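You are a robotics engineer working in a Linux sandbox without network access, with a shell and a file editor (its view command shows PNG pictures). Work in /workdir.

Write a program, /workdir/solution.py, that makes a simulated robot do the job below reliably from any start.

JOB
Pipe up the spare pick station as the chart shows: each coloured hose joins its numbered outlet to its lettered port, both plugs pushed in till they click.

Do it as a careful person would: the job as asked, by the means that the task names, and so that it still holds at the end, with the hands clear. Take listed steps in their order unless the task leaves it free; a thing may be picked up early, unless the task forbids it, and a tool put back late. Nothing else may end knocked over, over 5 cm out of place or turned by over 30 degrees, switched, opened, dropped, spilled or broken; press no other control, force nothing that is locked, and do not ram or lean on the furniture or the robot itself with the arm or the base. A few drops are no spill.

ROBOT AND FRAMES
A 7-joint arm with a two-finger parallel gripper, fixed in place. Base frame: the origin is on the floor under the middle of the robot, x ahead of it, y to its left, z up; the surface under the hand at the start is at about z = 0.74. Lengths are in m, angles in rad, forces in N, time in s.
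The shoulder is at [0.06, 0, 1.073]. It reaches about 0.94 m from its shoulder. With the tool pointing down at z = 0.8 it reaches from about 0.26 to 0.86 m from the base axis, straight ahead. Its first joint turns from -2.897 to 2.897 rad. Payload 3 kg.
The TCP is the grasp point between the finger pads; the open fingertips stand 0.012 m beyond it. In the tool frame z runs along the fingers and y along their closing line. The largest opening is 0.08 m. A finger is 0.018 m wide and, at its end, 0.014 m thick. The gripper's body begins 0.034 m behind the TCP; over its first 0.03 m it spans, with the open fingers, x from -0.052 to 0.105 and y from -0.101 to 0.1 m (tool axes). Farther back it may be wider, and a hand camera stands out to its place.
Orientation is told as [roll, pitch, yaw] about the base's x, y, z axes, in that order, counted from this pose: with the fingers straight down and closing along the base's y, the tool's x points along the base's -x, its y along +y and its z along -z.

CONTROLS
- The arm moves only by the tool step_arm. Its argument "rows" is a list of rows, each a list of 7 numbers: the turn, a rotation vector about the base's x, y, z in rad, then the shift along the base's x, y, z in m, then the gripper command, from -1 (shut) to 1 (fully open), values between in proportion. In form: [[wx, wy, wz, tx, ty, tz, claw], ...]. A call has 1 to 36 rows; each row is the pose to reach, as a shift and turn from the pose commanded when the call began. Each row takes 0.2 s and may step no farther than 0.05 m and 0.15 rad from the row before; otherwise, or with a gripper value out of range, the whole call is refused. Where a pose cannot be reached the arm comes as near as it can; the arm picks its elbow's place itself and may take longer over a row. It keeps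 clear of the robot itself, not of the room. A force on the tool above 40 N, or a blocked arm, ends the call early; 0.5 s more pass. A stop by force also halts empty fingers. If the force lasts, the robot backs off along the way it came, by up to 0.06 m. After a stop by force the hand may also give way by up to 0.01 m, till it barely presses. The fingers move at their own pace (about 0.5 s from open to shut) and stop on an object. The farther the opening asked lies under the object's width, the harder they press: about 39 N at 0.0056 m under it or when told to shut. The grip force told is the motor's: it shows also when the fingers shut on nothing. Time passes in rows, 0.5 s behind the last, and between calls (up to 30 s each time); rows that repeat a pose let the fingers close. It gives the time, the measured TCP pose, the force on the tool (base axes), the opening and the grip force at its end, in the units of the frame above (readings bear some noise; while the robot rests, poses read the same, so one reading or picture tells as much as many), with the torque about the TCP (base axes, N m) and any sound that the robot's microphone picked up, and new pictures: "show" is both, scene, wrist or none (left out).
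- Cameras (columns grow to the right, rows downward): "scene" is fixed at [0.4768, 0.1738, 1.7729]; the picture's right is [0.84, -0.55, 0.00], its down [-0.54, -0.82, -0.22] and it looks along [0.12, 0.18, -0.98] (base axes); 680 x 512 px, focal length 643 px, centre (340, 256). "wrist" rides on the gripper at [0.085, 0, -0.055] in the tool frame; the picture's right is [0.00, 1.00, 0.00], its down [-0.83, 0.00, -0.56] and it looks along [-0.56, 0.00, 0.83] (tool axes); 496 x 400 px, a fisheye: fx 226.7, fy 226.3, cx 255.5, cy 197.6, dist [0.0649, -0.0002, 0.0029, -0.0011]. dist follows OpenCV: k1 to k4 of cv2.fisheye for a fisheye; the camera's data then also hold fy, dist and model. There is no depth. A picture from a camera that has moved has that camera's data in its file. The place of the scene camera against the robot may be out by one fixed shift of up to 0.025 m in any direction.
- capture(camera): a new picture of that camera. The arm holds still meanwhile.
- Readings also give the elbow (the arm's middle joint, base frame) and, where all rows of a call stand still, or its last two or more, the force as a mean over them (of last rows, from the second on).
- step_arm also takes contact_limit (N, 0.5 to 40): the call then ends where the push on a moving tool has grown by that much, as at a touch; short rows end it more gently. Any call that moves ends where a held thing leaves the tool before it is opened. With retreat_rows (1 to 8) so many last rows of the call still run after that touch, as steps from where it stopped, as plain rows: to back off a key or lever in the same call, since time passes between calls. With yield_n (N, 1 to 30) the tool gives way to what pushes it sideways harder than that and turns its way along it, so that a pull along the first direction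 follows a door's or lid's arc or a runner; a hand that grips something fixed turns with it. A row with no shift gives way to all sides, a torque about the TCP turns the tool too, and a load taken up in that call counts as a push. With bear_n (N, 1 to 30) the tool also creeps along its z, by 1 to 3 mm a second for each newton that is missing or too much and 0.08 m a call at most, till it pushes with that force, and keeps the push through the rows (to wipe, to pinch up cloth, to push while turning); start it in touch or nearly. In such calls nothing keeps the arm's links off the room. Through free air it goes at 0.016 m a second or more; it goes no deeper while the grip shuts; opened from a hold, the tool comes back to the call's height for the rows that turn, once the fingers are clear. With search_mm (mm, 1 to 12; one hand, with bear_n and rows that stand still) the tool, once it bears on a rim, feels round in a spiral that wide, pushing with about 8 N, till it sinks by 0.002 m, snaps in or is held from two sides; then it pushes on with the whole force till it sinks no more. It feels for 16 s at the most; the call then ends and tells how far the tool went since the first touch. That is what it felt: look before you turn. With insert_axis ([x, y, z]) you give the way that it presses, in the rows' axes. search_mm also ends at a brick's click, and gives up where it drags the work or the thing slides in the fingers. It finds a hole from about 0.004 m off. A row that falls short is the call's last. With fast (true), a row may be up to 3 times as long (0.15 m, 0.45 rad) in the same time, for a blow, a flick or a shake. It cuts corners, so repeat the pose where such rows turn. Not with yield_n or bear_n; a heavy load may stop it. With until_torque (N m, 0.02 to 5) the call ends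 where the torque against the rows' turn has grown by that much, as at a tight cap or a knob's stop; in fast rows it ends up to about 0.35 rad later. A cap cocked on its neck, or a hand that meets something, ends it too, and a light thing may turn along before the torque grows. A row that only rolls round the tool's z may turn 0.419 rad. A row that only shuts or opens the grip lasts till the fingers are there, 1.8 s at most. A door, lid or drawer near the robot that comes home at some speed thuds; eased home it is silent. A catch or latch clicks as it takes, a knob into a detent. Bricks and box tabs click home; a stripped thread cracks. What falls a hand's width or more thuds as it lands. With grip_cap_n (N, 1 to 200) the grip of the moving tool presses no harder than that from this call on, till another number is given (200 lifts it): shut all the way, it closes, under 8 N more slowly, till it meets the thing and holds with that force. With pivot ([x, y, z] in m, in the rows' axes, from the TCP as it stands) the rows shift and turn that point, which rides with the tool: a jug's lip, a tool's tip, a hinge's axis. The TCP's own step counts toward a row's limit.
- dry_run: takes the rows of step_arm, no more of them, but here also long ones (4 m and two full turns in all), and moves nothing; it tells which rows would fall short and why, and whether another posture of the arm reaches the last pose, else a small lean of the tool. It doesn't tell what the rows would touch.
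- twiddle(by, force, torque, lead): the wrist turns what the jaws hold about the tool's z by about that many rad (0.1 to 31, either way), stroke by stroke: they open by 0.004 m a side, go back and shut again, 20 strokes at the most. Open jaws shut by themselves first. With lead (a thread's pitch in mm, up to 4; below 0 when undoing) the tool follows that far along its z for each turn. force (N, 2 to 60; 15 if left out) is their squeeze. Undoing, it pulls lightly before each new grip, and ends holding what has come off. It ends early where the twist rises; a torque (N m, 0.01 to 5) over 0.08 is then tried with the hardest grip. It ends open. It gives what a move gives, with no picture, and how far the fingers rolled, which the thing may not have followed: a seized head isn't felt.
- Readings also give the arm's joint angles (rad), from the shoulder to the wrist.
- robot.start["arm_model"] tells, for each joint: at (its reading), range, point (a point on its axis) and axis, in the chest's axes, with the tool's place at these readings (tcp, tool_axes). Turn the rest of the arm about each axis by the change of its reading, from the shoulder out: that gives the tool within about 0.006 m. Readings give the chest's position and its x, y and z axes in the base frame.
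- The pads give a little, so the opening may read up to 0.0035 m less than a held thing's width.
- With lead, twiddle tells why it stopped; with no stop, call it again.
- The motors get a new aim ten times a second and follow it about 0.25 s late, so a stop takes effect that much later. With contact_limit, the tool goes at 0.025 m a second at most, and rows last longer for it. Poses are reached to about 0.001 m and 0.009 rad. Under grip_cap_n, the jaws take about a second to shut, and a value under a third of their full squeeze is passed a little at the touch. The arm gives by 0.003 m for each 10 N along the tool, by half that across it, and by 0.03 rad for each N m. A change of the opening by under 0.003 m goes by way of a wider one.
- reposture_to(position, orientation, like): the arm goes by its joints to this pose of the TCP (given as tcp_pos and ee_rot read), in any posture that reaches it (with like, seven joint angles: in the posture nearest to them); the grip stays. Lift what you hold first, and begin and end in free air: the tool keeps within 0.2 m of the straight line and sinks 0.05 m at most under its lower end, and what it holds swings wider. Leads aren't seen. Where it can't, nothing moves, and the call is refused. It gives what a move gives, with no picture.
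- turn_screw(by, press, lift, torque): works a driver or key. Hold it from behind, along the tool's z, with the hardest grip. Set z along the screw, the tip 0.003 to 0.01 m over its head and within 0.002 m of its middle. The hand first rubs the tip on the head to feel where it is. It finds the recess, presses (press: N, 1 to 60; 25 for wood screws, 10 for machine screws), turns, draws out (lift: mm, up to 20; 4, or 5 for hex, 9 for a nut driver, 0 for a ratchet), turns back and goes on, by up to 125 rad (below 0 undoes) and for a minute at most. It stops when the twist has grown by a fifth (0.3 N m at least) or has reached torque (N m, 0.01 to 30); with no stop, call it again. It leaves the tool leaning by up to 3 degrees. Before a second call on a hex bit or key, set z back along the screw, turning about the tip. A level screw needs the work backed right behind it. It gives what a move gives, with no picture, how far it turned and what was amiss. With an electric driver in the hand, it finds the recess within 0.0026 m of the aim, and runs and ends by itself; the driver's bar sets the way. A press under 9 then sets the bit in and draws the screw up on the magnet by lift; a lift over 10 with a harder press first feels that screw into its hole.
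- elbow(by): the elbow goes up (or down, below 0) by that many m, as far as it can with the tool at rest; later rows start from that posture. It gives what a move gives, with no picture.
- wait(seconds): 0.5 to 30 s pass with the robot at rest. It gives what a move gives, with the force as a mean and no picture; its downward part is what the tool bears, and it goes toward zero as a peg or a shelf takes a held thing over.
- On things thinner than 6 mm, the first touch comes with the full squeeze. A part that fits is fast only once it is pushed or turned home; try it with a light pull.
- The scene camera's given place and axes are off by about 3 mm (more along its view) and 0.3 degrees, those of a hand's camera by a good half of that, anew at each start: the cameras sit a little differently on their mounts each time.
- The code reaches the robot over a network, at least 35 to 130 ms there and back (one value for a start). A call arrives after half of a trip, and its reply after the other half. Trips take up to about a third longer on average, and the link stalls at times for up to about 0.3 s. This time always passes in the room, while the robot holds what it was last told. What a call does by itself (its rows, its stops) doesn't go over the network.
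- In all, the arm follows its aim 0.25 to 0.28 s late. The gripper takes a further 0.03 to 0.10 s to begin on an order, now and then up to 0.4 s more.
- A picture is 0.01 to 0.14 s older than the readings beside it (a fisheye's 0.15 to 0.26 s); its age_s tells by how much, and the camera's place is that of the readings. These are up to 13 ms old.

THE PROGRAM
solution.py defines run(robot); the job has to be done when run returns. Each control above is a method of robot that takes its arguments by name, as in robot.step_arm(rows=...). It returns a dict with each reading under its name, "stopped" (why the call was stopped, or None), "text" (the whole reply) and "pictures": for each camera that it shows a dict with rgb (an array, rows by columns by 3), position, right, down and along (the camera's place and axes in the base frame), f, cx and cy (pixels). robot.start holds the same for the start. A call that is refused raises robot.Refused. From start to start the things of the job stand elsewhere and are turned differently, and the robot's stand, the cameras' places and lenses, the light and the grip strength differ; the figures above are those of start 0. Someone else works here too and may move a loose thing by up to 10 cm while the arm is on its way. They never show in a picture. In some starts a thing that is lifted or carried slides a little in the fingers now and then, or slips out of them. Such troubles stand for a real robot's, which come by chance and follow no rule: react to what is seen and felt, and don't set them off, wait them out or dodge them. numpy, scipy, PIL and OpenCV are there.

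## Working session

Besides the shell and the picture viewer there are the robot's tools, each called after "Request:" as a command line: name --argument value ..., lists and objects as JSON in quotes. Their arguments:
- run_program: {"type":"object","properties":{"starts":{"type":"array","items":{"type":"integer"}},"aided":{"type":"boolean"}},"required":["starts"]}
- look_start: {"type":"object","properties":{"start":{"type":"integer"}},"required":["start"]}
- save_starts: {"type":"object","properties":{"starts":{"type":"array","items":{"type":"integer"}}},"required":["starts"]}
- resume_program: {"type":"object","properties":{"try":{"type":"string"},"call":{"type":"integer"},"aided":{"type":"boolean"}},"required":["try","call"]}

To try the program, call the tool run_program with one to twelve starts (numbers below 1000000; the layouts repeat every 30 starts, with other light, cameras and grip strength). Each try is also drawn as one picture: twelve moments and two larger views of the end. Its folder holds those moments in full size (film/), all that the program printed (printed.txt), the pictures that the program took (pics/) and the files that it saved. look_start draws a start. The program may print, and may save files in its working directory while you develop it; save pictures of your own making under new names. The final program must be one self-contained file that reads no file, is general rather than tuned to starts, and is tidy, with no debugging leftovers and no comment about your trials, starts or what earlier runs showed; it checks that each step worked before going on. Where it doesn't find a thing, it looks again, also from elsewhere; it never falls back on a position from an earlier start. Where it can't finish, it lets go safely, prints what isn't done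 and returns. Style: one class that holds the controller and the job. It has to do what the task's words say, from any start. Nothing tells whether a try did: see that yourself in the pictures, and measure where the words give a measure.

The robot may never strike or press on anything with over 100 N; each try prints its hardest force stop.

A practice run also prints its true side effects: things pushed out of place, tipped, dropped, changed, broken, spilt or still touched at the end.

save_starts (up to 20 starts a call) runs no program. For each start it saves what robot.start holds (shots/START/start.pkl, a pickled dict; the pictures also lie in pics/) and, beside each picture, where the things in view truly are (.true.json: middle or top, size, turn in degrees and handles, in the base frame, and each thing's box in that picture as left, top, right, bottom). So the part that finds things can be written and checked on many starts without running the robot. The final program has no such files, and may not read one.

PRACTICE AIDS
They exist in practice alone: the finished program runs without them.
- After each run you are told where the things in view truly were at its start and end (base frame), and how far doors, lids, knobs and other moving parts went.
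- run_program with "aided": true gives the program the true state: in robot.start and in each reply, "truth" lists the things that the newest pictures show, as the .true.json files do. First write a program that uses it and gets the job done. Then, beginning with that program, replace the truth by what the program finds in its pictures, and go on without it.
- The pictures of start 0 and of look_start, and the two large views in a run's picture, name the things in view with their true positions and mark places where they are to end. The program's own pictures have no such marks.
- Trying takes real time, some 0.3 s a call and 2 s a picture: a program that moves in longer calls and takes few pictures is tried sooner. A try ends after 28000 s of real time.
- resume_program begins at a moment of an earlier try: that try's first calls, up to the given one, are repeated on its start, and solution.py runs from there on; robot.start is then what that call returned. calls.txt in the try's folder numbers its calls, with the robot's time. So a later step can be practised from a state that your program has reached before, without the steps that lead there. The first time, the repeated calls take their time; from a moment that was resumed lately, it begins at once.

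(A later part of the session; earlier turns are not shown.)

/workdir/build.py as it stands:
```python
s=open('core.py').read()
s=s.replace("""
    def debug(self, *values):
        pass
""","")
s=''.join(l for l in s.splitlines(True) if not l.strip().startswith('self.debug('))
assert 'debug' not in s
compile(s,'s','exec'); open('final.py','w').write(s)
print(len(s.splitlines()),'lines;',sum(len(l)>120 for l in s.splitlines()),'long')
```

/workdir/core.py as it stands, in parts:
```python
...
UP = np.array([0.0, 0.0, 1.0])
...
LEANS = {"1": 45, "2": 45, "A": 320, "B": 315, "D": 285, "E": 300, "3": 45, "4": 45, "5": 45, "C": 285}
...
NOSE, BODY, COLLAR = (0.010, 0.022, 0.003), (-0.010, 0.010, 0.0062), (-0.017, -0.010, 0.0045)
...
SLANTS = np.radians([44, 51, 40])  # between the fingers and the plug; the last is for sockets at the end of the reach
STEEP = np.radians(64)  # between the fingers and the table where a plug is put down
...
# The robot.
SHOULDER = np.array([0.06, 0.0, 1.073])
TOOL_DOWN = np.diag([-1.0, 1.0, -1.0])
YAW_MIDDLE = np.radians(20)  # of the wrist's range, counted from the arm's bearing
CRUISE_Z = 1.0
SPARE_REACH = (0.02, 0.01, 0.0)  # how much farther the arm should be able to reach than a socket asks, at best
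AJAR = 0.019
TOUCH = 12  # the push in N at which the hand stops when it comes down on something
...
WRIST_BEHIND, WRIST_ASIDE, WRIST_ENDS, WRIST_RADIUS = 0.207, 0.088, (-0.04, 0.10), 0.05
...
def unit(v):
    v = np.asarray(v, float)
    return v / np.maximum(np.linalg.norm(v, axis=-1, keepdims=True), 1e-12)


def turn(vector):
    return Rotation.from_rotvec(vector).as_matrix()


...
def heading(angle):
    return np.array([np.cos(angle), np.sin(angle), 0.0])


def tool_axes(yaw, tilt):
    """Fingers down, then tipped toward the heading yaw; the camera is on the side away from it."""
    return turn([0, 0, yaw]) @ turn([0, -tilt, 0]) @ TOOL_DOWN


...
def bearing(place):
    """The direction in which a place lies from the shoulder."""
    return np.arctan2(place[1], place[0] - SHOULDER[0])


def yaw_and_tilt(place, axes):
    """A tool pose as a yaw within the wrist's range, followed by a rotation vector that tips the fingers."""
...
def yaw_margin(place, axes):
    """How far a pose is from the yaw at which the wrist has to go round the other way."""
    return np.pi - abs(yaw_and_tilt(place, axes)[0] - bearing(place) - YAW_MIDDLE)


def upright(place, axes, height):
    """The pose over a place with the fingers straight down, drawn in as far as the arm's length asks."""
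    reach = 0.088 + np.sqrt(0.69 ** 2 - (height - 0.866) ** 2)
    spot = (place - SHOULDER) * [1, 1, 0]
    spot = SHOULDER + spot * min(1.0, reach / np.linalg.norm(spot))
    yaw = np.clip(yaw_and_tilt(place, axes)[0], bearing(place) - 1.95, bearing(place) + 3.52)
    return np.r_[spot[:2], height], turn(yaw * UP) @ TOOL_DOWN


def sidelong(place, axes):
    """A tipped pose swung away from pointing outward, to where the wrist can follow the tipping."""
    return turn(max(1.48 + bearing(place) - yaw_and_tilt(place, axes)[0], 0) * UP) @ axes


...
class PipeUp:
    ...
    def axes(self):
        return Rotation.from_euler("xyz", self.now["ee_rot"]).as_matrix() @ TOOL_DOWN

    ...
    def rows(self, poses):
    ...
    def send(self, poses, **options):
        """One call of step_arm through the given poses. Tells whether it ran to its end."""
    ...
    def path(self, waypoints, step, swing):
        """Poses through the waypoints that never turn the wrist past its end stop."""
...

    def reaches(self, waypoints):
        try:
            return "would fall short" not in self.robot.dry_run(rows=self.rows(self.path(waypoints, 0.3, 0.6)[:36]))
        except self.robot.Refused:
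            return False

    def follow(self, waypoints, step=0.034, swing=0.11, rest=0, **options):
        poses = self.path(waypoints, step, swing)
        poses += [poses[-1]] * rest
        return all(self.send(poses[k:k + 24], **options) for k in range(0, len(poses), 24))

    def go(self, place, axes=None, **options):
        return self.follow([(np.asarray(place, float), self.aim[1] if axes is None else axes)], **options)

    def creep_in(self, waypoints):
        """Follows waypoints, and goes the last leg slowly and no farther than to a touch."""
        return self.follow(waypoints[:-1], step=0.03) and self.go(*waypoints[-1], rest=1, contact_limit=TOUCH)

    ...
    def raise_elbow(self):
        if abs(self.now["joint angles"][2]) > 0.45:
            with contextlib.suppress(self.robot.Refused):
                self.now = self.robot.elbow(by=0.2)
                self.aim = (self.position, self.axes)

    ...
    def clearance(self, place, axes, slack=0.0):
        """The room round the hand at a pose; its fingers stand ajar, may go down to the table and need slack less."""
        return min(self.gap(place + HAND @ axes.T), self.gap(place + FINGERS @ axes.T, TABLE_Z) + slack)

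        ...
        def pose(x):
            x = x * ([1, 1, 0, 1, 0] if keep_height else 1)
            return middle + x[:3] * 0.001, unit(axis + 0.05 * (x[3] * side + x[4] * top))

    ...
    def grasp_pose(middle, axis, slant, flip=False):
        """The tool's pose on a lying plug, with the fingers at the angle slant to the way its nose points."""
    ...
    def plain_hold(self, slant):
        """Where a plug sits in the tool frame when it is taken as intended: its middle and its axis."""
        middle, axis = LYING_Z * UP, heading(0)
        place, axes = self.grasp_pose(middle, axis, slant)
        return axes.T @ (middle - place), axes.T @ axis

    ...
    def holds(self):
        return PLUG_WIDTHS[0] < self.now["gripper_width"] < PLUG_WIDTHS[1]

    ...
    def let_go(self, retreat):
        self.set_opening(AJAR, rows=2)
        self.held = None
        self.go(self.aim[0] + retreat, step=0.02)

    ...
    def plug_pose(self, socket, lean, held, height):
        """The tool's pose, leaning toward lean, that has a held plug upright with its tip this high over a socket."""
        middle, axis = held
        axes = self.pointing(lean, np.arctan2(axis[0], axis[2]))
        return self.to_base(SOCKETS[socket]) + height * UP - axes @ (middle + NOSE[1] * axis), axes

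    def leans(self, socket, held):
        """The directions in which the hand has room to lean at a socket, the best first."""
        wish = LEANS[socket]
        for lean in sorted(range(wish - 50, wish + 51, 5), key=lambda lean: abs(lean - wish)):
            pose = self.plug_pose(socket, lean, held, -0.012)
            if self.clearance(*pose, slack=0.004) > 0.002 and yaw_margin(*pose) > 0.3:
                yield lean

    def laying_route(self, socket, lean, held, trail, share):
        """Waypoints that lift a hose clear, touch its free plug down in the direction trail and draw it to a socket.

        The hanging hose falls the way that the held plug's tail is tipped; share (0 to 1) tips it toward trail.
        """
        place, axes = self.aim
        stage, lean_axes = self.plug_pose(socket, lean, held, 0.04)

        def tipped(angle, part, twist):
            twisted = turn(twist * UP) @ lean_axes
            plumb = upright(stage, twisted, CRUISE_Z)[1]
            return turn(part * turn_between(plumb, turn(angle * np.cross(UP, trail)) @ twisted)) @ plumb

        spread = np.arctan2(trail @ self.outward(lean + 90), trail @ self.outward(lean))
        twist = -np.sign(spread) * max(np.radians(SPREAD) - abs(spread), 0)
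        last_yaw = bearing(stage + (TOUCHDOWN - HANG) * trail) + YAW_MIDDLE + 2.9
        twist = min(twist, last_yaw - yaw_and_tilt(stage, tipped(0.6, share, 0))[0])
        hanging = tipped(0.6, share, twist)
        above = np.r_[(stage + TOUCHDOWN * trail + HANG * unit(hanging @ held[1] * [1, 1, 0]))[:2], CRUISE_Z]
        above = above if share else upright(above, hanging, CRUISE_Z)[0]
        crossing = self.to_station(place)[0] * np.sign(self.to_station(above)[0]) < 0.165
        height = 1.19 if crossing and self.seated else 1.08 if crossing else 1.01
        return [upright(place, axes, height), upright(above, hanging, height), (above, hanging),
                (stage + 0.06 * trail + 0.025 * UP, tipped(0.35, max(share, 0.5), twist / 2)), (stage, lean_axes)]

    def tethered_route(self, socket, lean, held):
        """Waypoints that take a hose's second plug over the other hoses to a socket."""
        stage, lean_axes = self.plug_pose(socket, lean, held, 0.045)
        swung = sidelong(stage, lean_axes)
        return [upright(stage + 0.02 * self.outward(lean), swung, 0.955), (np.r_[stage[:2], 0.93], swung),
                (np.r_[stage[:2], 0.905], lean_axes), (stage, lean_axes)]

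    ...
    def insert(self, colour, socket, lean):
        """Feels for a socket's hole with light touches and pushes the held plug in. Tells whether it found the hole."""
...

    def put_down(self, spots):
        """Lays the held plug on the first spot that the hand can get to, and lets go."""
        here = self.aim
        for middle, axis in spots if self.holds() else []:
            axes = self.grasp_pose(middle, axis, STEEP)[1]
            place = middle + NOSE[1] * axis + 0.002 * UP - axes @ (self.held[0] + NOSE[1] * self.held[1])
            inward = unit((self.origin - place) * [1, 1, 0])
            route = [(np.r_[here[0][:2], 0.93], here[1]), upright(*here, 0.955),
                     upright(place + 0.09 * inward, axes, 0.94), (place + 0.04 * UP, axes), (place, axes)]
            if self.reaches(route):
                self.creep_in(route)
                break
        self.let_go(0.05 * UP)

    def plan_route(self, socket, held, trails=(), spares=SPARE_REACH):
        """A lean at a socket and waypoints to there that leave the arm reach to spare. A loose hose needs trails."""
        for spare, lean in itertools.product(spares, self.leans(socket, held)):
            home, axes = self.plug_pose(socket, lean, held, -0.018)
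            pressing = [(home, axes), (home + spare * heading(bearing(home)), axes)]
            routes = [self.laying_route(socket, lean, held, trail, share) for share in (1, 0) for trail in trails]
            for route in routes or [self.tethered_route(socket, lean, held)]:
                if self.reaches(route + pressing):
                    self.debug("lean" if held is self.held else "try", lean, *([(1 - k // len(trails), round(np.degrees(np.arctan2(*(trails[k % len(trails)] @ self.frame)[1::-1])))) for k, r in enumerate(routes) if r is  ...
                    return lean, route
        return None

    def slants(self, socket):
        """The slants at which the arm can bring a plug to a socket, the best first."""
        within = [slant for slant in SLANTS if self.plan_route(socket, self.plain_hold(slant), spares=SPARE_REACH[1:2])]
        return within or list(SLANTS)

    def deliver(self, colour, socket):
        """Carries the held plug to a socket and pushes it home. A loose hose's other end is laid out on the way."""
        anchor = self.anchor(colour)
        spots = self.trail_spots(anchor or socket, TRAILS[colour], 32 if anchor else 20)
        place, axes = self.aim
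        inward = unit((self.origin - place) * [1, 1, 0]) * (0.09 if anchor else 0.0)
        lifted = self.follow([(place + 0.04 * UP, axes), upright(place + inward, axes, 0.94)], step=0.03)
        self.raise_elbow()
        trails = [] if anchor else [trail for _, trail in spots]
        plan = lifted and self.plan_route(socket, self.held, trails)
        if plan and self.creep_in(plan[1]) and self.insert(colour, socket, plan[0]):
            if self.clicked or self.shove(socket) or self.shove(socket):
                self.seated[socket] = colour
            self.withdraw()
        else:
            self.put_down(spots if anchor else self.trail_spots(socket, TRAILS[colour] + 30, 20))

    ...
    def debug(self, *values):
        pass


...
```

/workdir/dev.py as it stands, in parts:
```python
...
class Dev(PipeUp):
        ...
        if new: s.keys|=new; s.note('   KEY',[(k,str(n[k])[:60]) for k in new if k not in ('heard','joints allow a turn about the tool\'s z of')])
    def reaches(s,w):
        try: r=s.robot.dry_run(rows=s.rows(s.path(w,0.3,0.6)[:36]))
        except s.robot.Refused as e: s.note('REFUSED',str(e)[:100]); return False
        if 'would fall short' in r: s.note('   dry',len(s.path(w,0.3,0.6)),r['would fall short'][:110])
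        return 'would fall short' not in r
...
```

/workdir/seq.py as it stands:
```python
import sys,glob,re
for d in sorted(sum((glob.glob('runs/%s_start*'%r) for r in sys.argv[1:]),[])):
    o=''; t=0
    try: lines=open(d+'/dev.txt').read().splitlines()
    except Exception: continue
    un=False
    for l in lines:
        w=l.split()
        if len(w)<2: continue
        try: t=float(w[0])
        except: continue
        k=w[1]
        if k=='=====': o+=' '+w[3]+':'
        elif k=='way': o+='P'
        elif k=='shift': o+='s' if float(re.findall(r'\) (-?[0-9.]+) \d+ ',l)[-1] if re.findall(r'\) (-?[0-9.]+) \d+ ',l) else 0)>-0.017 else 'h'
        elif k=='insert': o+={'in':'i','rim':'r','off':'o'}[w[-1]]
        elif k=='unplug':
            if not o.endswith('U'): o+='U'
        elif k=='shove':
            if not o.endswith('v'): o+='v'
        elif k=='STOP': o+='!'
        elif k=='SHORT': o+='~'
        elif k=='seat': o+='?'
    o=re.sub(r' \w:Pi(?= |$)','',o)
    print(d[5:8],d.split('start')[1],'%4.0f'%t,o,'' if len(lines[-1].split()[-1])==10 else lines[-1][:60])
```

```bash
cd /workdir && cat > t_st.py <<'EOF'
from core import *
import re,glob,sys
def stretch(place, axes):
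    x,y,z=(place-WRIST_BEHIND*axes[:,2]-SHOULDER)@axes
    return np.hypot(np.hypot(x,y)-WRIST_ASIDE,z)
for f in sorted(glob.glob('runs/03[5-9]*/calls_dev.txt')+glob.glob('runs/04*/calls_dev.txt')):
    t=open(f).read()
    for m in re.finditer(r'tcp_pos: (\[.*?\])\nee_rot: (\[.*?\])\n(?:.*\n){4,6}joint angles: (\[.*?\])',t):
        p,r,q=[np.array(eval(g)) for g in m.groups()]
        A=Rotation.from_euler('xyz',r).as_matrix()@TOOL_DOWN
        if q[3]<0.9: print(f[5:17],'%.4f'%stretch(p,A),'q4 %.2f q5 %.2f'%(q[3],q[4]),end=' | ')
EOF
python3 t_st.py; echo; sed -n 44,52p runs/042_start151/calls_dev.txt | cut -c1-500; python3 - <<'EOF'
import pickle
s=pickle.load(open('/workdir/shots/0/start.pkl','rb'))
import pprint; pprint.pprint(s['arm_model'],width=200)
for k in range(0,30,5):
    s=pickle.load(open(f'/workdir/shots/{k}/start.pkl','rb')); print(s['chest position'],end=' ')
EOF
```

```text
035_start50/ 0.7187 q4 0.46 q5 0.49 | 035_start57/ 0.7195 q4 0.47 q5 0.03 | 037_start50/ 0.7187 q4 0.49 q5 0.53 | 037_start60/ 0.7193 q4 0.46 q5 0.30 | 037_start60/ 0.7195 q4 0.47 q5 0.18 | 037_start60/ 0.7194 q4 0.48 q5 0.15 | 037_start60/ 0.7183 q4 0.45 q5 0.79 | 037_start67/ 0.7185 q4 0.49 q5 0.61 | 038_start50/ 0.7185 q4 0.45 q5 0.76 | 038_start60/ 0.7190 q4 0.52 q5 0.09 | 038_start60/ 0.7194 q4 0.47 q5 0.04 | 038_start60/ 0.7193 q4 0.51 q5 0.05 | 038_start60/ 0.7193 q4 0.46 q5 0.23 | 038_start73/ 0.7194 q4 0.47 q5 0.02 | 038_start73/ 0.7194 q4 0.43 q5 -0.11 | 038_start73/ 0.7193 q4 0.43 q5 -0.05 | 038_start73/ 0.7191 q4 0.46 q5 -0.12 | 038_start75/ 0.7184 q4 0.56 q5 0.18 | 038_start75/ 0.7194 q4 0.43 q5 0.04 | 038_start75/ 0.7188 q4 0.54 q5 0.06 | 038_start75/ 0.7190 q4 0.45 q5 0.53 | 038_start90/ 0.7183 q4 0.57 q5 0.27 | 038_start90/ 0.7192 q4 0.42 q5 0.18 | 038_start90/ 0.7190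 q4 0.44 q5 -0.03 | 038_start90/ 0.7187 q4 0.51 q5 0.12 | 038_start90/ 0.7192 q4 0.53 q5 0.16 | 039_start120 0.7193 q4 0.45 q5 0.10 | 039_start120 0.7196 q4 0.46 q5 0.19 | 039_start75/ 0.7190 q4 0.50 q5 0.05 | 039_start75/ 0.7193 q4 0.45 q5 -0.00 | 039_start75/ 0.7194 q4 0.49 q5 -0.11 | 039_start91/ 0.7193 q4 0.45 q5 0.19 | 039_start91/ 0.7190 q4 0.53 q5 0.26 | 040_start121 0.7192 q4 0.51 q5 0.22 | 040_start121 0.7194 q4 0.49 q5 0.01 | 040_start121 0.7189 q4 0.44 q5 0.31 | 040_start127 0.7185 q4 0.46 q5 0.78 | 040_start127 0.7177 q4 0.43 q5 0.82 | 042_start151 0.7071 q4 0.09 q5 -0.01 | 042_start153 0.7192 q4 0.41 q5 -0.10 | 
chest position: [-0.0, 0.0, 1.0731]
chest axes: [[1.0, 0.0, 0.0], [0.0, 1.0, 0.0], [0.0, 0.0, 1.0]]
 117.7 2 [-0.249  0.057  0.976] F [-0.23, 0.15, -0.02] w 0.0194 q [ 0.96  1.34  0.19  0.09 -0.01  2.19 -1.95] {}
 119.0 3 [-0.25   0.055  1.026] F [0.7, 0.5, -0.6] w 0.0194 q [ 0.94  1.17  0.2   0.29 -0.    2.17 -1.94] {}
 127.1 24 [-0.243  0.045  1.026] F [-0.08, 0.27, -0.33] w 0.0194 q [ 0.04  1.27  1.67  1.56 -1.28  1.67  0.69] {}
 132.1 22 [-0.234  0.03   0.97 ] F [-0.3, -0.3, 0.1] w 0.0194 q [ 0.03  0.64  1.01  1.87 -0.11  0.83  1.78] {}
 135.8 6 [-0.299  0.062  0.842] F [0.16, 0.26, 0.0] w 0.0194 q [ 0.62  0.78  0.5   1.68 -0.14  0.69  1.9 ] {}
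 138.2 5 [-0.305 -0.048  0.849] F [0.34, 0.23, 0.13] w 0.0194 q [0.63 0.5  0.49 2.13 0.05 0.48 1.83] {}
 141.4 6 [-0.305  0.008  0.794] F [-0.24, -0.04, -0.14] w 0.0194 q [0.19 1.   0.89 2.01 0.37 0.19 1.39] {}
{'at': [0.8779, -0.2892, 0.00401, 2.37086, 0.00122, 1.05994, 0.88122],
 'axis': [[0.0, 0.0, 1.0], [-0.7694, 0.6388, 0.0], [-0.1822, -0.2195, 0.9585], [-0.7718, 0.6358, -0.0011], [0.5551, 0.673, -0.4889], [-0.7715, 0.6363, -0.0001], [0.0, -0.0001, -1.0]],
 'point': [[0.06, 0.0, 0.0], [0.06, 0.0, 0.0], [0.0024, -0.0694, 0.3029], [0.0527, -0.0083, 0.3264], [0.2914, 0.2813, 0.2106], [0.2914, 0.2813, 0.2106], [0.3474, 0.3492, 0.1036]],
 'range': [[-2.86234, 2.86234], [-1.72788, 1.72788], [-2.86234, 2.86234], [0.10472, 3.03687], [-2.86234, 2.86234], [-0.57596, 3.12414], [-3.64774, 2.07694]],
 'slides': [False, False, False, False, False, False, False],
 'tcp': [0.3474, 0.3492, 0.0036],
 'tool_axes': [[-1.0, 0.0, 0.0], [0.0, 1.0, -0.0001], [0.0, -0.0001, -1.0]]}
[0.0, 0.0001, 1.0731] [-0.0, -0.0001, 1.073] [-0.0, 0.0002, 1.0731] [0.0001, 0.0001, 1.0729] [-0.0, -0.0001, 1.0731] [0.0, 0.0003, 1.0732] 
```

```bash
cd /workdir && grep -v " dry \| try " runs/040_start127/dev.txt | grep -B4 -A4 SHORT | cut -c1-190; grep -E "^ *(16[5-9]|17[0-9]|18[0-5]|76[5-9]|77[0-9]|78[0-5])\.[0-9] " runs/040_start127/calls_dev.txt | cut -c1-150;  grep -v " dry \| try " runs/038_start50/dev.txt | grep -B3 -A3 SHORT | cut -c1-190
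```

```text
 134.4 insert 1 0.0000 0.0000 in
 138.8 ===== red 2
 151.2 plugs red -0.2400 0.0300 ()
 162.1 plugs red 0.2400 0.0300 (([0.288 0.167] [-0.234  0.972]) ([ 0.352 -0.105] [ 0.244 -0.97 ]))
 175.5    SHORT 0.0645 0.0291 [ 0.19  1.27 -0.58  0.46  0.78  1.44  1.74] 
 177.7 measure red | err [ 1.3  0.3 -0.1] yaw 0.2 z 0.7459 pitch 0.0 lk 0.96 | err [ 1.2  0.3 -0.2] yaw -0.9 z 0.7461 pitch -6.6 lk 0.96
 177.7 ways (0.2600 0.9500 0.4400 0.7000 0.9400)
 177.7 way 44.0000 0.0000 0.0104 0.0909
 185.3 flat True -0.0000 [0.81 0.82 4.72]
--
 749.7 way 44.0000 0.0000 0.0104 0.0869
 757.4 flat True 0.0001 [ 0.95 -0.65  3.53]
 758.2 gauge black -0.0011 0.7212 off -0.0 True true shift [-2.1  0.1  0. ] w 0.0104 tilt 90
 762.0 lean 45 1 -34
 774.8    SHORT 0.0335 0.0269 [-0.15  1.22 -0.39  0.43  0.82  2.54 -3.22] 
 796.4 plugs black 0.2400 0.0300 (([ 0.274 -0.017] [ 0.225 -0.974]) ([ 0.205 -0.118] [ 0.608 -0.794]) ([0.272 0.009] [-0.228  0.974]))
 807.3 measure black | err [ 1.1  0.2 -0.1] yaw -0.9 z 0.7459 pitch 0.0 lk 1.02 | err [ 0.7  0.2 -1.2] yaw -0.9 z 0.7449 pitch -0.9 lk 1.04
 807.3 measure black | err [ 3.  -0.5 -0.1] yaw 2.0 z 0.7459 pitch 0.0 lk 0.77 | err [ 3.  -0.5 -1.1] yaw 3.6 z 0.7452 pitch -4.7 lk 0.80
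 807.3 ways (0.1800 0.4400 0.4400 0.7000 0.9900 0.9400 1.6700)
 168.9 24 [0.266 0.085 1.001] F [-0.4, -0.4, -0.9] w 0.0191 q [ 0.62  0.65 -0.71  1.47  0.44  1.18 -0.42] {}
 175.5 24 [0.335 0.18  0.937] F [0.0, 0.05, 0.2] w 0.0191 q [ 0.19  1.27 -0.58  0.46  0.78  1.44  1.74] {}
 177.7 6 [0.246 0.13  0.845] F [0.2, 0.1, 0.2] w 0.0191 q [ 0.58  0.9  -0.63  1.48  0.92  0.96  1.42] {}
 180.0 6 [0.29  0.16  0.796] F [-0.8, -1.1, 0.2] w 0.0191 q [ 0.28  1.01 -0.34  1.39  1.52  0.84  1.14] {}
 182.8 7 [0.289 0.162 0.756] F [0.5, 0.0, -0.3] w 0.0191 q [ 0.26  1.1  -0.31  1.32  1.55  0.82  1.11] {'contact_limit': 12}
 184.2 3 [0.289 0.162 0.756] F [0.04, 0.41, 0.25] w 0.0101 q [ 0.26  1.1  -0.31  1.31  1.54  0.83  1.11] {}
 185.3 3 [0.289 0.161 0.756] F [0.81, 0.82, 4.72] w 0.0101 q [ 0.26  1.1  -0.3   1.32  1.55  0.82  1.11] {}
 768.5 24 [ 0.012 -0.078  1.188] F [0.08, 0.1, -0.33] w 0.0104 q [ 0.75 -0.47 -0.37  2.21 -0.17  1.38 -1.41] {}
 774.8 24 [ 0.268 -0.063  1.008] F [-0.26, 0.07, -0.51] w 0.0104 q [-0.15  1.22 -0.39  0.43  0.82  2.54 -3.22] {}
 780.5 24 [ 0.185 -0.013  0.941] F [1.2, 0.1, -0.2] w 0.0104 q [ 0.84  0.34 -0.78  2.1   0.33  0.83 -2.16] {}
 783.1 6 [ 0.277 -0.022  0.806] F [0.29, -0.07, -0.24] w 0.0104 q [ 0.82  0.86 -0.79  2.    0.33  0.38 -2.05] {}
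 785.5 3 [ 0.275 -0.021  0.766] F [0.2, 0.0, -0.5] w 0.0104 q [ 0.76  0.93 -0.72  1.96  0.34  0.34 -2.03] {'contact_limit': 12}
 133.0 ===== red 2
 142.9 plugs red -0.2400 0.0300 ()
 153.2 plugs red 0.2400 0.0300 (([0.306 0.177] [-0.141  0.99 ]) ([ 0.347 -0.099] [ 0.151 -0.989]))
 166.4    SHORT 0.0470 0.1050 [ 0.21  1.25 -0.64  0.45  0.76  1.5   1.77] 
 168.6 measure red | err [ 1.3 -0.1  0.2] yaw 0.7 z 0.7462 pitch 0.0 lk 0.97 | err [ 1.  -0.2 -0.7] yaw -0.9 z 0.7456 pitch -6.0 lk 0.97
 168.6 ways (0.4900 1.1500 0.4400 0.7000 0.9400)
 168.6 way 44.0000 7.4275 0.0104 0.0975
```

```bash
cd /workdir && python3 - <<'EOF'
s = open('core.py').read()
def sub(old, new):
    global s
    assert s.count(old) == 1, (s.count(old), old)
    s = s.replace(old, new)
def between(a, b):
    return s[s.index(a):s.index(b)]
sub('''SPARE_REACH = (0.02, 0.01, 0.0)  # how much farther the arm should be able to reach than a socket asks, at best
''', '')
sub('''SHOULDER = np.array([0.06, 0.0, 1.073])
''', '''SHOULDER = np.array([0.06, 0.0, 1.073])
ARM_LENGTH = 0.7194  # from the shoulder to the wrist, stretched
LEAST_SPARE = 0.008  # of that length, which no move uses up
''')
sub(between('def upright(place', 'def sidelong('), '''def spare_reach(place, axes):
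    """How much farther the arm could stretch at a pose."""
    x, y, z = (place - SHOULDER) @ axes
    return ARM_LENGTH - np.hypot(np.hypot(x, y) - WRIST_ASIDE, z - WRIST_BEHIND)


def drawn_in(place, axes, spare):
    """A pose moved toward the robot as far as it takes to leave the arm so much reach to spare."""
    for _ in range(4):
        place = place - max(spare - spare_reach(place, axes), 0) * heading(bearing(place))
    return place, axes


def upright(place, axes, height):
    """The pose over a place with the fingers straight down, or as near to it as is easy to reach."""
    yaw = np.clip(yaw_and_tilt(place, axes)[0], bearing(place) - 1.95, bearing(place) + 3.52)
    return drawn_in(np.r_[place[:2], height], turn(yaw * UP) @ TOOL_DOWN, 0.03)


''')
sub(between('    def reaches(self', '    def go(self'), '''    def reaches(self, waypoints):
        if min(spare_reach(*pose) for pose in self.path(waypoints, 0.04, 0.15)) < LEAST_SPARE:
            return False
        try:
            return "would fall short" not in self.robot.dry_run(rows=self.rows(self.path(waypoints, 0.3, 0.6)[:36]))
        except self.robot.Refused:
            return False

    def follow(self, waypoints, step=0.034, swing=0.11, rest=0, **options):
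        poses = [drawn_in(*pose, LEAST_SPARE) for pose in self.path(waypoints, step, swing)]
        poses += [poses[-1]] * rest
        return all(self.send(poses[k:k + 24], **options) for k in range(0, len(poses), 24))

''')
sub(between('    def leans(self', '    def laying_route('), '''    def leans(self, socket, held):
        """The directions in which the hand has room to lean at a socket, the best first."""
        wish = LEANS[socket]
        poses = {lean: self.plug_pose(socket, lean, held, -0.012) for lean in range(wish - 50, wish + 51, 5)}
        free = [lean for lean, pose in poses.items()
                if self.clearance(*pose, slack=0.004) > 0.002 and yaw_margin(*pose) > 0.3]
        return sorted(free, key=lambda lean: (spare_reach(*poses[lean]) < 0.02, abs(lean - wish)))

''')
sub(between('    def put_down(self', '    def deliver('), '''    def put_down(self, spots):
        """Lays the held plug on the first spot that the hand can get to, and lets go."""
        def route(middle, axis):
            axes = self.grasp_pose(middle, axis, STEEP)[1]
            place = middle + NOSE[1] * axis + 0.002 * UP - axes @ (self.held[0] + NOSE[1] * self.held[1])
            inward = unit((self.origin - place) * [1, 1, 0])
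            return [upright(place + 0.09 * inward, axes, 0.94), (place + 0.04 * UP, axes), (place, axes)]

        if self.holds():
            self.follow([(np.r_[self.aim[0][:2], 0.93], self.aim[1]), upright(*self.aim, 0.955)], step=0.03)
            self.raise_elbow()
            routes = [route(*spot) for spot in spots]
            self.creep_in(next(filter(self.reaches, routes), routes[0]))
        self.let_go(0.05 * UP)

    def plan_route(self, socket, held, trails=()):
        """A lean at a socket and waypoints to there that the arm can follow, or None. A loose hose needs trails."""
        for lean in self.leans(socket, held):
            routes = [self.laying_route(socket, lean, held, trail, share) for share in (1, 0) for trail in trails]
            for route in routes or [self.tethered_route(socket, lean, held)]:
                if self.reaches(route + [self.plug_pose(socket, lean, held, -0.018)]):
                    self.debug("lean" if held is self.held else "try", lean, *([(1 - k // len(trails), round(np.degrees(np.arctan2(*(trails[k % len(trails)] @ self.frame)[1::-1])))) for k, r in enumerate(routes) if r is route] or [(0, 0)])[0], spare_reach(*self.plug_pose(socket, lean, held, -0.018)))
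                    return lean, route
        return None

    def slants(self, socket):
        """The slants at which the arm can bring a plug to a socket, the best first."""
        return [slant for slant in SLANTS if self.plan_route(socket, self.plain_hold(slant))] or list(SLANTS)

''')
open('core.py','w').write(s)
d = open('dev.py').read()
d = d.replace('''    def reaches(s,w):
''','''    def reaches(s,w):
        if min(spare_reach(*pose) for pose in s.path(w,0.04,0.15))<LEAST_SPARE: return False
''')
open('dev.py','w').write(d)
EOF
python3 build.py; python3 - <<'EOF'
import sys; sys.path.insert(0,'/workdir')
import numpy as np, core, core_v13 as o
rng=np.random.default_rng(0); m=0
for _ in range(2000):
    p=np.r_[rng.uniform(.2,1.0),rng.uniform(-.3,.8),.8]; A=core.tool_axes(rng.uniform(-3,3),rng.uniform(-.8,.8)); h=rng.uniform(.94,1.19)
    a=core.upright(p,A,h); b=o.upright(p,A,h); m=max(m,np.linalg.norm(a[0]-b[0]))
print(m)
EOF
```

```text
1259 lines; 0 long
0.0006758558363014351
```

```bash
cd /workdir && cp core.py core_v14.py
```

```text
(no output)
```

Request:
run_program --starts '[151,153,127,110,150,121,87,133,146,149]' --aided true

```text
start 151: the program ran to its end; ended at 764 s after 532 calls; force stops 0; side effects: none; picture: runs/043_start151/film.png
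truly, at the start (base frame, m): blue air hose middle [0.407, 0.547, 0.743]; blue hose plug middle [0.504, 0.65, 0.746], turned -42.0 degrees; blue hose plug middle [0.316, 0.438, 0.746], turned -42.0 degrees; red air hose middle [0.774, 0.149, 0.743]; red hose plug middle [0.89, 0.23, 0.746], turned -57.0 degrees; red hose plug middle [0.653, 0.077, 0.746], turned -57.0 degrees; green air hose middle [0.38, 0.666, 0.743]; green hose plug middle [0.482, 0.764, 0.746], turned -45.0 degrees; green hose plug middle [0.284, 0.562, 0.746], turned -45.0 degrees; yellow air hose middle [0.698, 0.224, 0.743]; yellow hose plug middle [0.796, 0.326, 0.746], turned -46.0 degrees; yellow hose plug middle [0.594, 0.128, 0.746], turned -46.0 degrees; black air hose middle [0.435, 0.617, 0.743]; black hose plug middle [0.535, 0.718, 0.746], turned -43.0 degrees; black hose plug middle [0.343, 0.51, 0.746], turned -43.0 degrees
truly, at the end (base frame, m): blue air hose middle [0.464, 0.439, 0.843]; blue hose plug middle [0.458, 0.38, 0.806], turned -114.0 degrees; blue hose plug middle [0.525, 0.455, 0.808], turned 111.0 degrees; red air hose middle [0.492, 0.453, 0.856]; red hose plug middle [0.42, 0.419, 0.806], turned -132.0 degrees; red hose plug middle [0.554, 0.426, 0.808], turned 108.0 degrees; green air hose middle [0.556, 0.325, 0.848]; green hose plug middle [0.582, 0.398, 0.809], turned 13.0 degrees; green hose plug middle [0.589, 0.25, 0.802], turned 9.0 degrees; yellow air hose middle [0.587, 0.337, 0.878]; yellow hose plug middle [0.61, 0.37, 0.809], turned -48.0 degrees; yellow hose plug middle [0.561, 0.278, 0.803], turned -7.0 degrees; black air hose middle [0.57, 0.326, 0.874]; black hose plug middle [0.512, 0.327, 0.8], turned 140.0 degrees; black hose plug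 middle [0.639, 0.342, 0.809], turned 91.0 degrees
All five hoses are plugged in at both ends.

start 153: the program ran to its end; ended at 709 s after 448 calls; force stops 0; side effects: none; picture: runs/043_start153/film.png
truly, at the start (base frame, m): blue air hose middle [0.372, 0.508, 0.743]; blue hose plug middle [0.479, 0.601, 0.746], turned -47.0 degrees; blue hose plug middle [0.271, 0.409, 0.746], turned -47.0 degrees; red air hose middle [0.744, 0.153, 0.743]; red hose plug middle [0.829, 0.267, 0.746], turned -39.0 degrees; red hose plug middle [0.651, 0.046, 0.746], turned -39.0 degrees; green air hose middle [0.428, 0.66, 0.743]; green hose plug middle [0.543, 0.742, 0.746], turned -53.0 degrees; green hose plug middle [0.319, 0.57, 0.746], turned -53.0 degrees; yellow air hose middle [0.702, 0.197, 0.743]; yellow hose plug middle [0.789, 0.309, 0.746], turned -40.0 degrees; yellow hose plug middle [0.608, 0.092, 0.746], turned -40.0 degrees; black air hose middle [0.421, 0.581, 0.743]; black hose plug middle [0.54, 0.658, 0.746], turned -55.0 degrees; black hose plug middle [0.307, 0.497, 0.746], turned -55.0 degrees
truly, at the end (base frame, m): blue air hose middle [0.434, 0.405, 0.841]; blue hose plug middle [0.423, 0.345, 0.806], turned -157.0 degrees; blue hose plug middle [0.49, 0.419, 0.808], turned 112.0 degrees; red air hose middle [0.446, 0.42, 0.847]; red hose plug middle [0.384, 0.384, 0.807], turned -151.0 degrees; red hose plug middle [0.518, 0.391, 0.808], turned 113.0 degrees; green air hose middle [0.521, 0.289, 0.85]; green hose plug middle [0.547, 0.363, 0.808], turned 23.0 degrees; green hose plug middle [0.553, 0.214, 0.803], turned 9.0 degrees; yellow air hose middle [0.55, 0.298, 0.879]; yellow hose plug middle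 [0.574, 0.334, 0.808], turned -54.0 degrees; yellow hose plug middle [0.525, 0.243, 0.803], turned -7.0 degrees; black air hose middle [0.536, 0.329, 0.86]; black hose plug middle [0.476, 0.293, 0.8], turned 161.0 degrees; black hose plug middle [0.603, 0.306, 0.808], turned 113.0 degrees
All five hoses are plugged in at both ends.

start 127: the program ran to its end; ended at 881 s after 590 calls; force stops 0; side effects: none; picture: runs/043_start127/film.png
truly, at the start (base frame, m): blue air hose middle [0.386, 0.371, 0.743]; blue hose plug middle [0.479, 0.477, 0.746], turned -39.0 degrees; blue hose plug middle [0.3, 0.259, 0.746], turned -39.0 degrees; red air hose middle [0.764, -0.021, 0.743]; red hose plug middle [0.834, 0.102, 0.746], turned -32.0 degrees; red hose plug middle [0.685, -0.138, 0.746], turned -32.0 degrees; green air hose middle [0.382, 0.493, 0.743]; green hose plug middle [0.504, 0.564, 0.746], turned -58.0 degrees; green hose plug middle [0.264, 0.415, 0.746], turned -58.0 degrees; yellow air hose middle [0.679, 0.089, 0.743]; yellow hose plug middle [0.76, 0.205, 0.746], turned -37.0 degrees; yellow hose plug middle [0.589, -0.021, 0.746], turned -37.0 degrees; black air hose middle [0.322, 0.438, 0.743]; black hose plug middle [0.445, 0.509, 0.746], turned -58.0 degrees; black hose plug middle [0.205, 0.359, 0.746], turned -58.0 degrees
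truly, at the end (base frame, m): blue air hose middle [0.429, 0.261, 0.861]; blue hose plug middle [0.423, 0.204, 0.806], turned -157.0 degrees; blue hose plug middle [0.49, 0.278, 0.808], turned 113.0 degrees; red air hose middle [0.444, 0.264, 0.873]; red hose plug middle [0.518, 0.25, 0.808], turned -67.0 degrees; red hose plug middle [0.384, 0.243, 0.806], turned 33.0 degrees; green air hose middle [0.528, 0.151, 0.864]; green hose plug middle [0.546, 0.221, 0.808], turned 23.0 degrees; green hose plug middle [0.554, 0.073, 0.803], turned 8.0 degrees; yellow air hose middle [0.555, 0.159, 0.877]; yellow hose plug middle [0.574, 0.193, 0.808], turned -67.0 degrees; yellow hose plug middle [0.526, 0.101, 0.802], turned -8.0 degrees; black air hose middle [0.532, 0.141, 0.87]; black hose plug middle [0.476, 0.151, 0.8], turned 132.0 degrees; black hose plug middle [0.603, 0.165, 0.808], turned 113.0 degrees
All five hoses are plugged in at both ends.

start 110: the program ran to its end; ended at 832 s after 542 calls; force stops 0; side effects: none; picture: runs/043_start110/film.png
truly, at the start (base frame, m): blue air hose middle [0.386, 0.371, 0.743]; blue hose plug middle [0.489, 0.468, 0.746], turned -45.0 degrees; blue hose plug middle [0.289, 0.268, 0.746], turned -45.0 degrees; red air hose middle [0.775, -0.02, 0.743]; red hose plug middle [0.855, 0.096, 0.746], turned -37.0 degrees; red hose plug middle [0.686, -0.131, 0.746], turned -37.0 degrees; green air hose middle [0.332, 0.476, 0.743]; green hose plug middle [0.44, 0.568, 0.746], turned -48.0 degrees; green hose plug middle [0.231, 0.377, 0.746], turned -48.0 degrees; yellow air hose middle [0.72, 0.069, 0.743]; yellow hose plug middle [0.827, 0.162, 0.746], turned -51.0 degrees; yellow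 hose plug middle [0.607, -0.016, 0.746], turned -51.0 degrees; black air hose middle [0.334, 0.394, 0.743]; black hose plug middle [0.427, 0.501, 0.746], turned -39.0 degrees; black hose plug middle [0.248, 0.281, 0.746], turned -39.0 degrees; control box middle [0.788, -0.223, 0.765], turned -48.0 degrees
truly, at the end (base frame, m): blue air hose middle [0.433, 0.263, 0.861]; blue hose plug middle [0.423, 0.204, 0.806], turned -125.0 degrees; blue hose plug middle [0.49, 0.278, 0.809], turned 112.0 degrees; red air hose middle [0.453, 0.27, 0.868]; red hose plug middle [0.518, 0.25, 0.808], turned -161.0 degrees; red hose plug middle [0.384, 0.243, 0.806], turned 73.0 degrees; green air hose middle [0.522, 0.15, 0.849]; green hose plug middle [0.547, 0.221, 0.808], turned 9.0 degrees; green hose plug middle [0.554, 0.073, 0.802], turned 8.0 degrees; yellow air hose middle [0.556, 0.159, 0.877]; yellow hose plug middle [0.574, 0.193, 0.808], turned -52.0 degrees; yellow hose plug middle [0.526, 0.102, 0.802], turned -7.0 degrees; black air hose middle [0.542, 0.134, 0.847]; black hose plug middle [0.476, 0.151, 0.8], turned 127.0 degrees; black hose plug middle [0.603, 0.165, 0.808], turned 113.0 degrees
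All five hoses are plugged in at both ends.

start 150: the program ran to its end; ended at 801 s after 504 calls; force stops 0; side effects: none; picture: runs/043_start150/film.png
truly, at the start (base frame, m): blue air hose middle [0.406, 0.483, 0.745]; blue hose plug middle [0.499, 0.589, 0.746], turned -42.0 degrees; blue hose plug middle [0.332, 0.363, 0.746], turned -29.0 degrees; red air hose middle [0.821, 0.116, 0.743]; red hose plug middle [0.902, 0.232, 0.746], turned -37.0 degrees; red hose plug middle [0.733, 0.005, 0.746], turned -37.0 degrees; green air hose middle [0.384, 0.62, 0.743]; green hose plug middle [0.488, 0.716, 0.746], turned -45.0 degrees; green hose plug middle [0.287, 0.517, 0.746], turned -45.0 degrees; yellow air hose middle [0.749, 0.232, 0.743]; yellow hose plug middle [0.816, 0.357, 0.746], turned -30.0 degrees; yellow hose plug middle [0.673, 0.112, 0.746], turned -30.0 degrees; black air hose middle [0.459, 0.516, 0.743]; black hose plug middle [0.593, 0.562, 0.746], turned -67.0 degrees; black hose plug middle [0.326, 0.466, 0.746], turned -71.0 degrees
truly, at the end (base frame, m): blue air hose middle [0.502, 0.403, 0.86]; blue hose plug middle [0.494, 0.345, 0.806], turned -153.0 degrees; blue hose plug middle [0.561, 0.419, 0.809], turned 107.0 degrees; red air hose middle [0.521, 0.409, 0.871]; red hose plug middle [0.455, 0.385, 0.806], turned -150.0 degrees; red hose plug middle [0.589, 0.391, 0.808], turned 106.0 degrees; green air hose middle [0.592, 0.296, 0.847]; green hose plug middle [0.617, 0.363, 0.808], turned -57.0 degrees; green hose plug middle [0.624, 0.214, 0.802], turned 8.0 degrees; yellow air hose middle [0.611, 0.299, 0.821]; yellow hose plug middle [0.645, 0.334, 0.808], turned -59.0 degrees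; yellow hose plug middle [0.596, 0.243, 0.802], turned -8.0 degrees; black air hose middle [0.604, 0.307, 0.874]; black hose plug middle [0.547, 0.293, 0.8], turned 156.0 degrees; black hose plug middle [0.674, 0.306, 0.808], turned 75.0 degrees
All five hoses are plugged in at both ends.

start 121: the program ran to its end; ended at 833 s after 535 calls; force stops 0; side effects: none; picture: runs/043_start121/film.png
truly, at the start (base frame, m): blue air hose middle [0.407, 0.547, 0.743]; blue hose plug middle [0.504, 0.65, 0.746], turned -42.0 degrees; blue hose plug middle [0.316, 0.438, 0.746], turned -42.0 degrees; red air hose middle [0.774, 0.149, 0.743]; red hose plug middle [0.89, 0.23, 0.746], turned -57.0 degrees; red hose plug middle [0.653, 0.077, 0.746], turned -57.0 degrees; green air hose middle [0.38, 0.666, 0.743]; green hose plug middle [0.482, 0.764, 0.746], turned -45.0 degrees; green hose plug middle [0.284, 0.562, 0.746], turned -45.0 degrees; yellow air hose middle [0.698, 0.224, 0.743]; yellow hose plug middle [0.796, 0.326, 0.746], turned -46.0 degrees; yellow hose plug middle [0.594, 0.128, 0.746], turned -46.0 degrees; black air hose middle [0.435, 0.617, 0.743]; black hose plug middle [0.535, 0.718, 0.746], turned -43.0 degrees; black hose plug middle [0.343, 0.51, 0.746], turned -43.0 degrees
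truly, at the end (base frame, m): blue air hose middle [0.474, 0.438, 0.84]; blue hose plug middle [0.458, 0.381, 0.807], turned -122.0 degrees; blue hose plug middle [0.525, 0.455, 0.808], turned 112.0 degrees; red air hose middle [0.488, 0.404, 0.856]; red hose plug middle [0.42, 0.419, 0.807], turned -109.0 degrees; red hose plug middle [0.554, 0.426, 0.808], turned 107.0 degrees; green air hose middle [0.555, 0.326, 0.842]; green hose plug middle [0.582, 0.398, 0.808], turned 14.0 degrees; green hose plug middle [0.589, 0.25, 0.802], turned 8.0 degrees; yellow air hose middle [0.582, 0.335, 0.878]; yellow hose plug middle [0.611, 0.369, 0.808], turned -49.0 degrees; yellow hose plug middle [0.561, 0.278, 0.802], turned -9.0 degrees; black air hose middle [0.575, 0.353, 0.87]; black hose plug middle [0.511, 0.327, 0.8], turned 126.0 degrees; black hose plug middle [0.638, 0.342, 0.808], turned 87.0 degrees
All five hoses are plugged in at both ends.

start 87: the program ran to its end; ended at 783 s after 530 calls; force stops 0; side effects: none; picture: runs/043_start87/film.png
truly, at the start (base frame, m): blue air hose middle [0.399, 0.486, 0.743]; blue hose plug middle [0.513, 0.57, 0.746], turned -52.0 degrees; blue hose plug middle [0.291, 0.394, 0.746], turned -52.0 degrees; red air hose middle [0.767, 0.157, 0.743]; red hose plug middle [0.88, 0.242, 0.746], turned -55.0 degrees; red hose plug middle [0.648, 0.08, 0.746], turned -55.0 degrees; green air hose middle [0.306, 0.566, 0.743]; green hose plug middle [0.404, 0.668, 0.746], turned -42.0 degrees; green hose plug middle [0.216, 0.457, 0.746], turned -42.0 degrees; yellow air hose middle [0.672, 0.189, 0.743]; yellow hose plug middle [0.783, 0.277, 0.746], turned -54.0 degrees; yellow hose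 plug middle [0.555, 0.109, 0.746], turned -54.0 degrees; black air hose middle [0.393, 0.614, 0.743]; black hose plug middle [0.47, 0.733, 0.746], turned -31.0 degrees; black hose plug middle [0.324, 0.49, 0.746], turned -31.0 degrees
truly, at the end (base frame, m): blue air hose middle [0.428, 0.401, 0.857]; blue hose plug middle [0.423, 0.345, 0.806], turned -117.0 degrees; blue hose plug middle [0.49, 0.419, 0.808], turned 112.0 degrees; red air hose middle [0.45, 0.404, 0.874]; red hose plug middle [0.384, 0.384, 0.806], turned -148.0 degrees; red hose plug middle [0.518, 0.391, 0.809], turned 112.0 degrees; green air hose middle [0.527, 0.292, 0.862]; green hose plug middle [0.546, 0.363, 0.808], turned 66.0 degrees; green hose plug middle [0.554, 0.214, 0.803], turned 7.0 degrees; yellow air hose middle [0.552, 0.308, 0.861]; yellow hose plug middle [0.575, 0.335, 0.808], turned -77.0 degrees; yellow hose plug middle [0.525, 0.243, 0.802], turned -7.0 degrees; black air hose middle [0.537, 0.328, 0.855]; black hose plug middle [0.475, 0.291, 0.8], turned 38.0 degrees; black hose plug middle [0.603, 0.306, 0.808], turned 113.0 degrees
All five hoses are plugged in at both ends.

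start 133: the program ran to its end; ended at 839 s after 557 calls; force stops 0; side effects: none; picture: runs/043_start133/film.png
truly, at the start (base frame, m): blue air hose middle [0.46, 0.516, 0.743]; blue hose plug middle [0.564, 0.612, 0.746], turned -45.0 degrees; blue hose plug middle [0.363, 0.413, 0.746], turned -45.0 degrees; red air hose middle [0.81, 0.118, 0.743]; red hose plug middle [0.879, 0.242, 0.746], turned -31.0 degrees; red hose plug middle [0.733, 0.0, 0.746], turned -31.0 degrees; green air hose middle [0.347, 0.538, 0.744]; green hose plug middle [0.454, 0.631, 0.746], turned -46.0 degrees; green hose plug middle [0.247, 0.439, 0.746], turned -47.0 degrees; yellow air hose middle [0.731, 0.15, 0.743]; yellow hose plug middle [0.791, 0.278, 0.746], turned -27.0 degrees; yellow hose plug middle [0.662, 0.026, 0.746], turned -27.0 degrees; black air hose middle [0.403, 0.576, 0.743]; black hose plug middle [0.481, 0.694, 0.746], turned -31.0 degrees; black hose plug middle [0.334, 0.452, 0.746], turned -32.0 degrees
truly, at the end (base frame, m): blue air hose middle [0.471, 0.37, 0.834]; blue hose plug middle [0.458, 0.309, 0.806], turned -112.0 degrees; blue hose plug middle [0.525, 0.384, 0.808], turned 112.0 degrees; red air hose middle [0.484, 0.383, 0.828]; red hose plug middle [0.419, 0.348, 0.807], turned -157.0 degrees; red hose plug middle [0.554, 0.356, 0.808], turned 111.0 degrees; green air hose middle [0.553, 0.252, 0.831]; green hose plug middle [0.582, 0.327, 0.809], turned 14.0 degrees; green hose plug middle [0.588, 0.179, 0.803], turned 8.0 degrees; yellow air hose middle [0.613, 0.241, 0.862]; yellow hose plug middle [0.61, 0.299, 0.808], turned -52.0 degrees; yellow hose plug middle [0.561, 0.207, 0.802], turned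 -9.0 degrees; black air hose middle [0.571, 0.292, 0.862]; black hose plug middle [0.511, 0.257, 0.8], turned -140.0 degrees; black hose plug middle [0.639, 0.271, 0.808], turned 98.0 degrees
All five hoses are plugged in at both ends.

start 146: the program ran to its end; ended at 715 s after 466 calls; force stops 0; side effects: none; picture: runs/043_start146/film.png
truly, at the start (base frame, m): blue air hose middle [0.44, 0.578, 0.743]; blue hose plug middle [0.554, 0.662, 0.746], turned -52.0 degrees; blue hose plug middle [0.332, 0.487, 0.746], turned -52.0 degrees; red air hose middle [0.753, 0.16, 0.743]; red hose plug middle [0.843, 0.269, 0.746], turned -42.0 degrees; red hose plug middle [0.656, 0.057, 0.746], turned -42.0 degrees; green air hose middle [0.405, 0.651, 0.743]; green hose plug middle [0.536, 0.706, 0.746], turned -64.0 degrees; green hose plug middle [0.277, 0.592, 0.746], turned -68.0 degrees; yellow air hose middle [0.7, 0.218, 0.743]; yellow hose plug middle [0.786, 0.33, 0.746], turned -40.0 degrees; yellow hose plug middle [0.606, 0.112, 0.746], turned -40.0 degrees; black air hose middle [0.314, 0.571, 0.743]; black hose plug middle [0.434, 0.645, 0.746], turned -57.0 degrees; black hose plug middle [0.196, 0.492, 0.746], turned -60.0 degrees
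truly, at the end (base frame, m): blue air hose middle [0.427, 0.403, 0.856]; blue hose plug middle [0.423, 0.345, 0.806], turned -123.0 degrees; blue hose plug middle [0.49, 0.419, 0.809], turned 112.0 degrees; red air hose middle [0.449, 0.407, 0.872]; red hose plug middle [0.384, 0.384, 0.806], turned -111.0 degrees; red hose plug middle [0.518, 0.391, 0.808], turned 112.0 degrees; green air hose middle [0.52, 0.288, 0.845]; green hose plug middle [0.547, 0.363, 0.808], turned 25.0 degrees; green hose plug middle [0.553, 0.214, 0.803], turned 7.0 degrees; yellow air hose middle [0.557, 0.296, 0.877]; yellow hose plug middle [0.574, 0.335, 0.808], turned -32.0 degrees; yellow hose plug middle [0.525, 0.243, 0.802], turned -7.0 degrees; black air hose middle [0.543, 0.271, 0.844]; black hose plug middle [0.476, 0.293, 0.8], turned 127.0 degrees; black hose plug middle [0.603, 0.306, 0.808], turned 116.0 degrees
All five hoses are plugged in at both ends.

start 149: the program ran to its end; ended at 847 s after 539 calls; force stops 0; side effects: none; picture: runs/043_start149/film.png
truly, at the start (base frame, m): blue air hose middle [0.381, 0.48, 0.743]; blue hose plug middle [0.483, 0.578, 0.746], turned -44.0 degrees; blue hose plug middle [0.285, 0.376, 0.746], turned -44.0 degrees; red air hose middle [0.701, 0.181, 0.744]; red hose plug middle [0.742, 0.316, 0.746], turned -18.0 degrees; red hose plug middle [0.647, 0.05, 0.746], turned -21.0 degrees; green air hose middle [0.314, 0.582, 0.743]; green hose plug middle [0.42, 0.676, 0.746], turned -46.0 degrees; green hose plug middle [0.215, 0.481, 0.746], turned -46.0 degrees; yellow air hose middle [0.686, 0.205, 0.743]; yellow hose plug middle [0.793, 0.298, 0.746], turned -51.0 degrees; yellow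 hose plug middle [0.573, 0.12, 0.746], turned -51.0 degrees; black air hose middle [0.414, 0.574, 0.743]; black hose plug middle [0.526, 0.66, 0.746], turned -50.0 degrees; black hose plug middle [0.308, 0.48, 0.746], turned -50.0 degrees; control box middle [0.788, -0.081, 0.765], turned -48.0 degrees
truly, at the end (base frame, m): blue air hose middle [0.427, 0.406, 0.844]; blue hose plug middle [0.423, 0.345, 0.806], turned -129.0 degrees; blue hose plug middle [0.49, 0.419, 0.808], turned 112.0 degrees; red air hose middle [0.446, 0.42, 0.841]; red hose plug middle [0.384, 0.384, 0.806], turned -153.0 degrees; red hose plug middle [0.518, 0.391, 0.809], turned 113.0 degrees; green air hose middle [0.529, 0.291, 0.863]; green hose plug middle [0.546, 0.363, 0.809], turned 23.0 degrees; green hose plug middle [0.554, 0.214, 0.802], turned 4.0 degrees; yellow air hose middle [0.551, 0.301, 0.877]; yellow hose plug middle [0.575, 0.335, 0.808], turned -68.0 degrees; yellow hose plug middle [0.525, 0.243, 0.802], turned -9.0 degrees; black air hose middle [0.536, 0.28, 0.868]; black hose plug middle [0.476, 0.293, 0.8], turned 131.0 degrees; black hose plug middle [0.603, 0.306, 0.808], turned 113.0 degrees
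All five hoses are plugged in at both ends.
```

```bash
cd /workdir; python3 seq.py 043; grep "leant\|STOP\|REFUSED\|Trace\|HEARD" runs/043*/dev.txt | grep -v "HEARD snap$" | cut -c1-150 | head -20; echo; echo thuds in earlier runs; grep -c "thud" runs/03[5-9]*/dev.txt runs/04*/dev.txt | grep -v ":0"; head -5 runs/043_start127/calls.txt; ls runs/033*/
```

```text
043 110  829  1:sPi 2:PrrroPi 3:PPi 5:sPi C:sPi 
043 121  830  1:sPi A:sPsPrri 3:sPi 
043 127  877  1:sPi 2:Prri D:sPi E:sPrri 5:sPi 
043 133  836  A:hsPi 3:PPi 4:Prri C:PrrroPi 
043 146  712  D:sPi E:sPi 4:Prri 
043 149  844  1:sPi A:ssPi D:sPi 3:PPi C:Pri 
043 150  797  B:Prriv D:sPi E:sPi 3:Prri 
043 151  762  1:sPi 2:Prri B:Prri 4:Prri 
043 153  705  1:sPi D:sPi 
043 87  780  1:sPi D:sPi 3:PrrrroPrri 4:Prri 

thuds in earlier runs
runs/035_start50/dev.txt:2
runs/037_start52/dev.txt:1
runs/040_start121/dev.txt:1
runs/042_start151/dev.txt:1
1 3.3 s step_arm
2 4.1 s step_arm
3 4.2 s capture
4 8.1 s step_arm
5 8.1 s capture
runs/033_start61/:
calls.txt
film
film.png
pics
printed.txt
solution.py

runs/033_start77/:
calls.txt
film
film.png
pics
printed.txt
solution.py

runs/033_start82/:
calls.txt
film
film.png
pics
printed.txt
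solution.py
```

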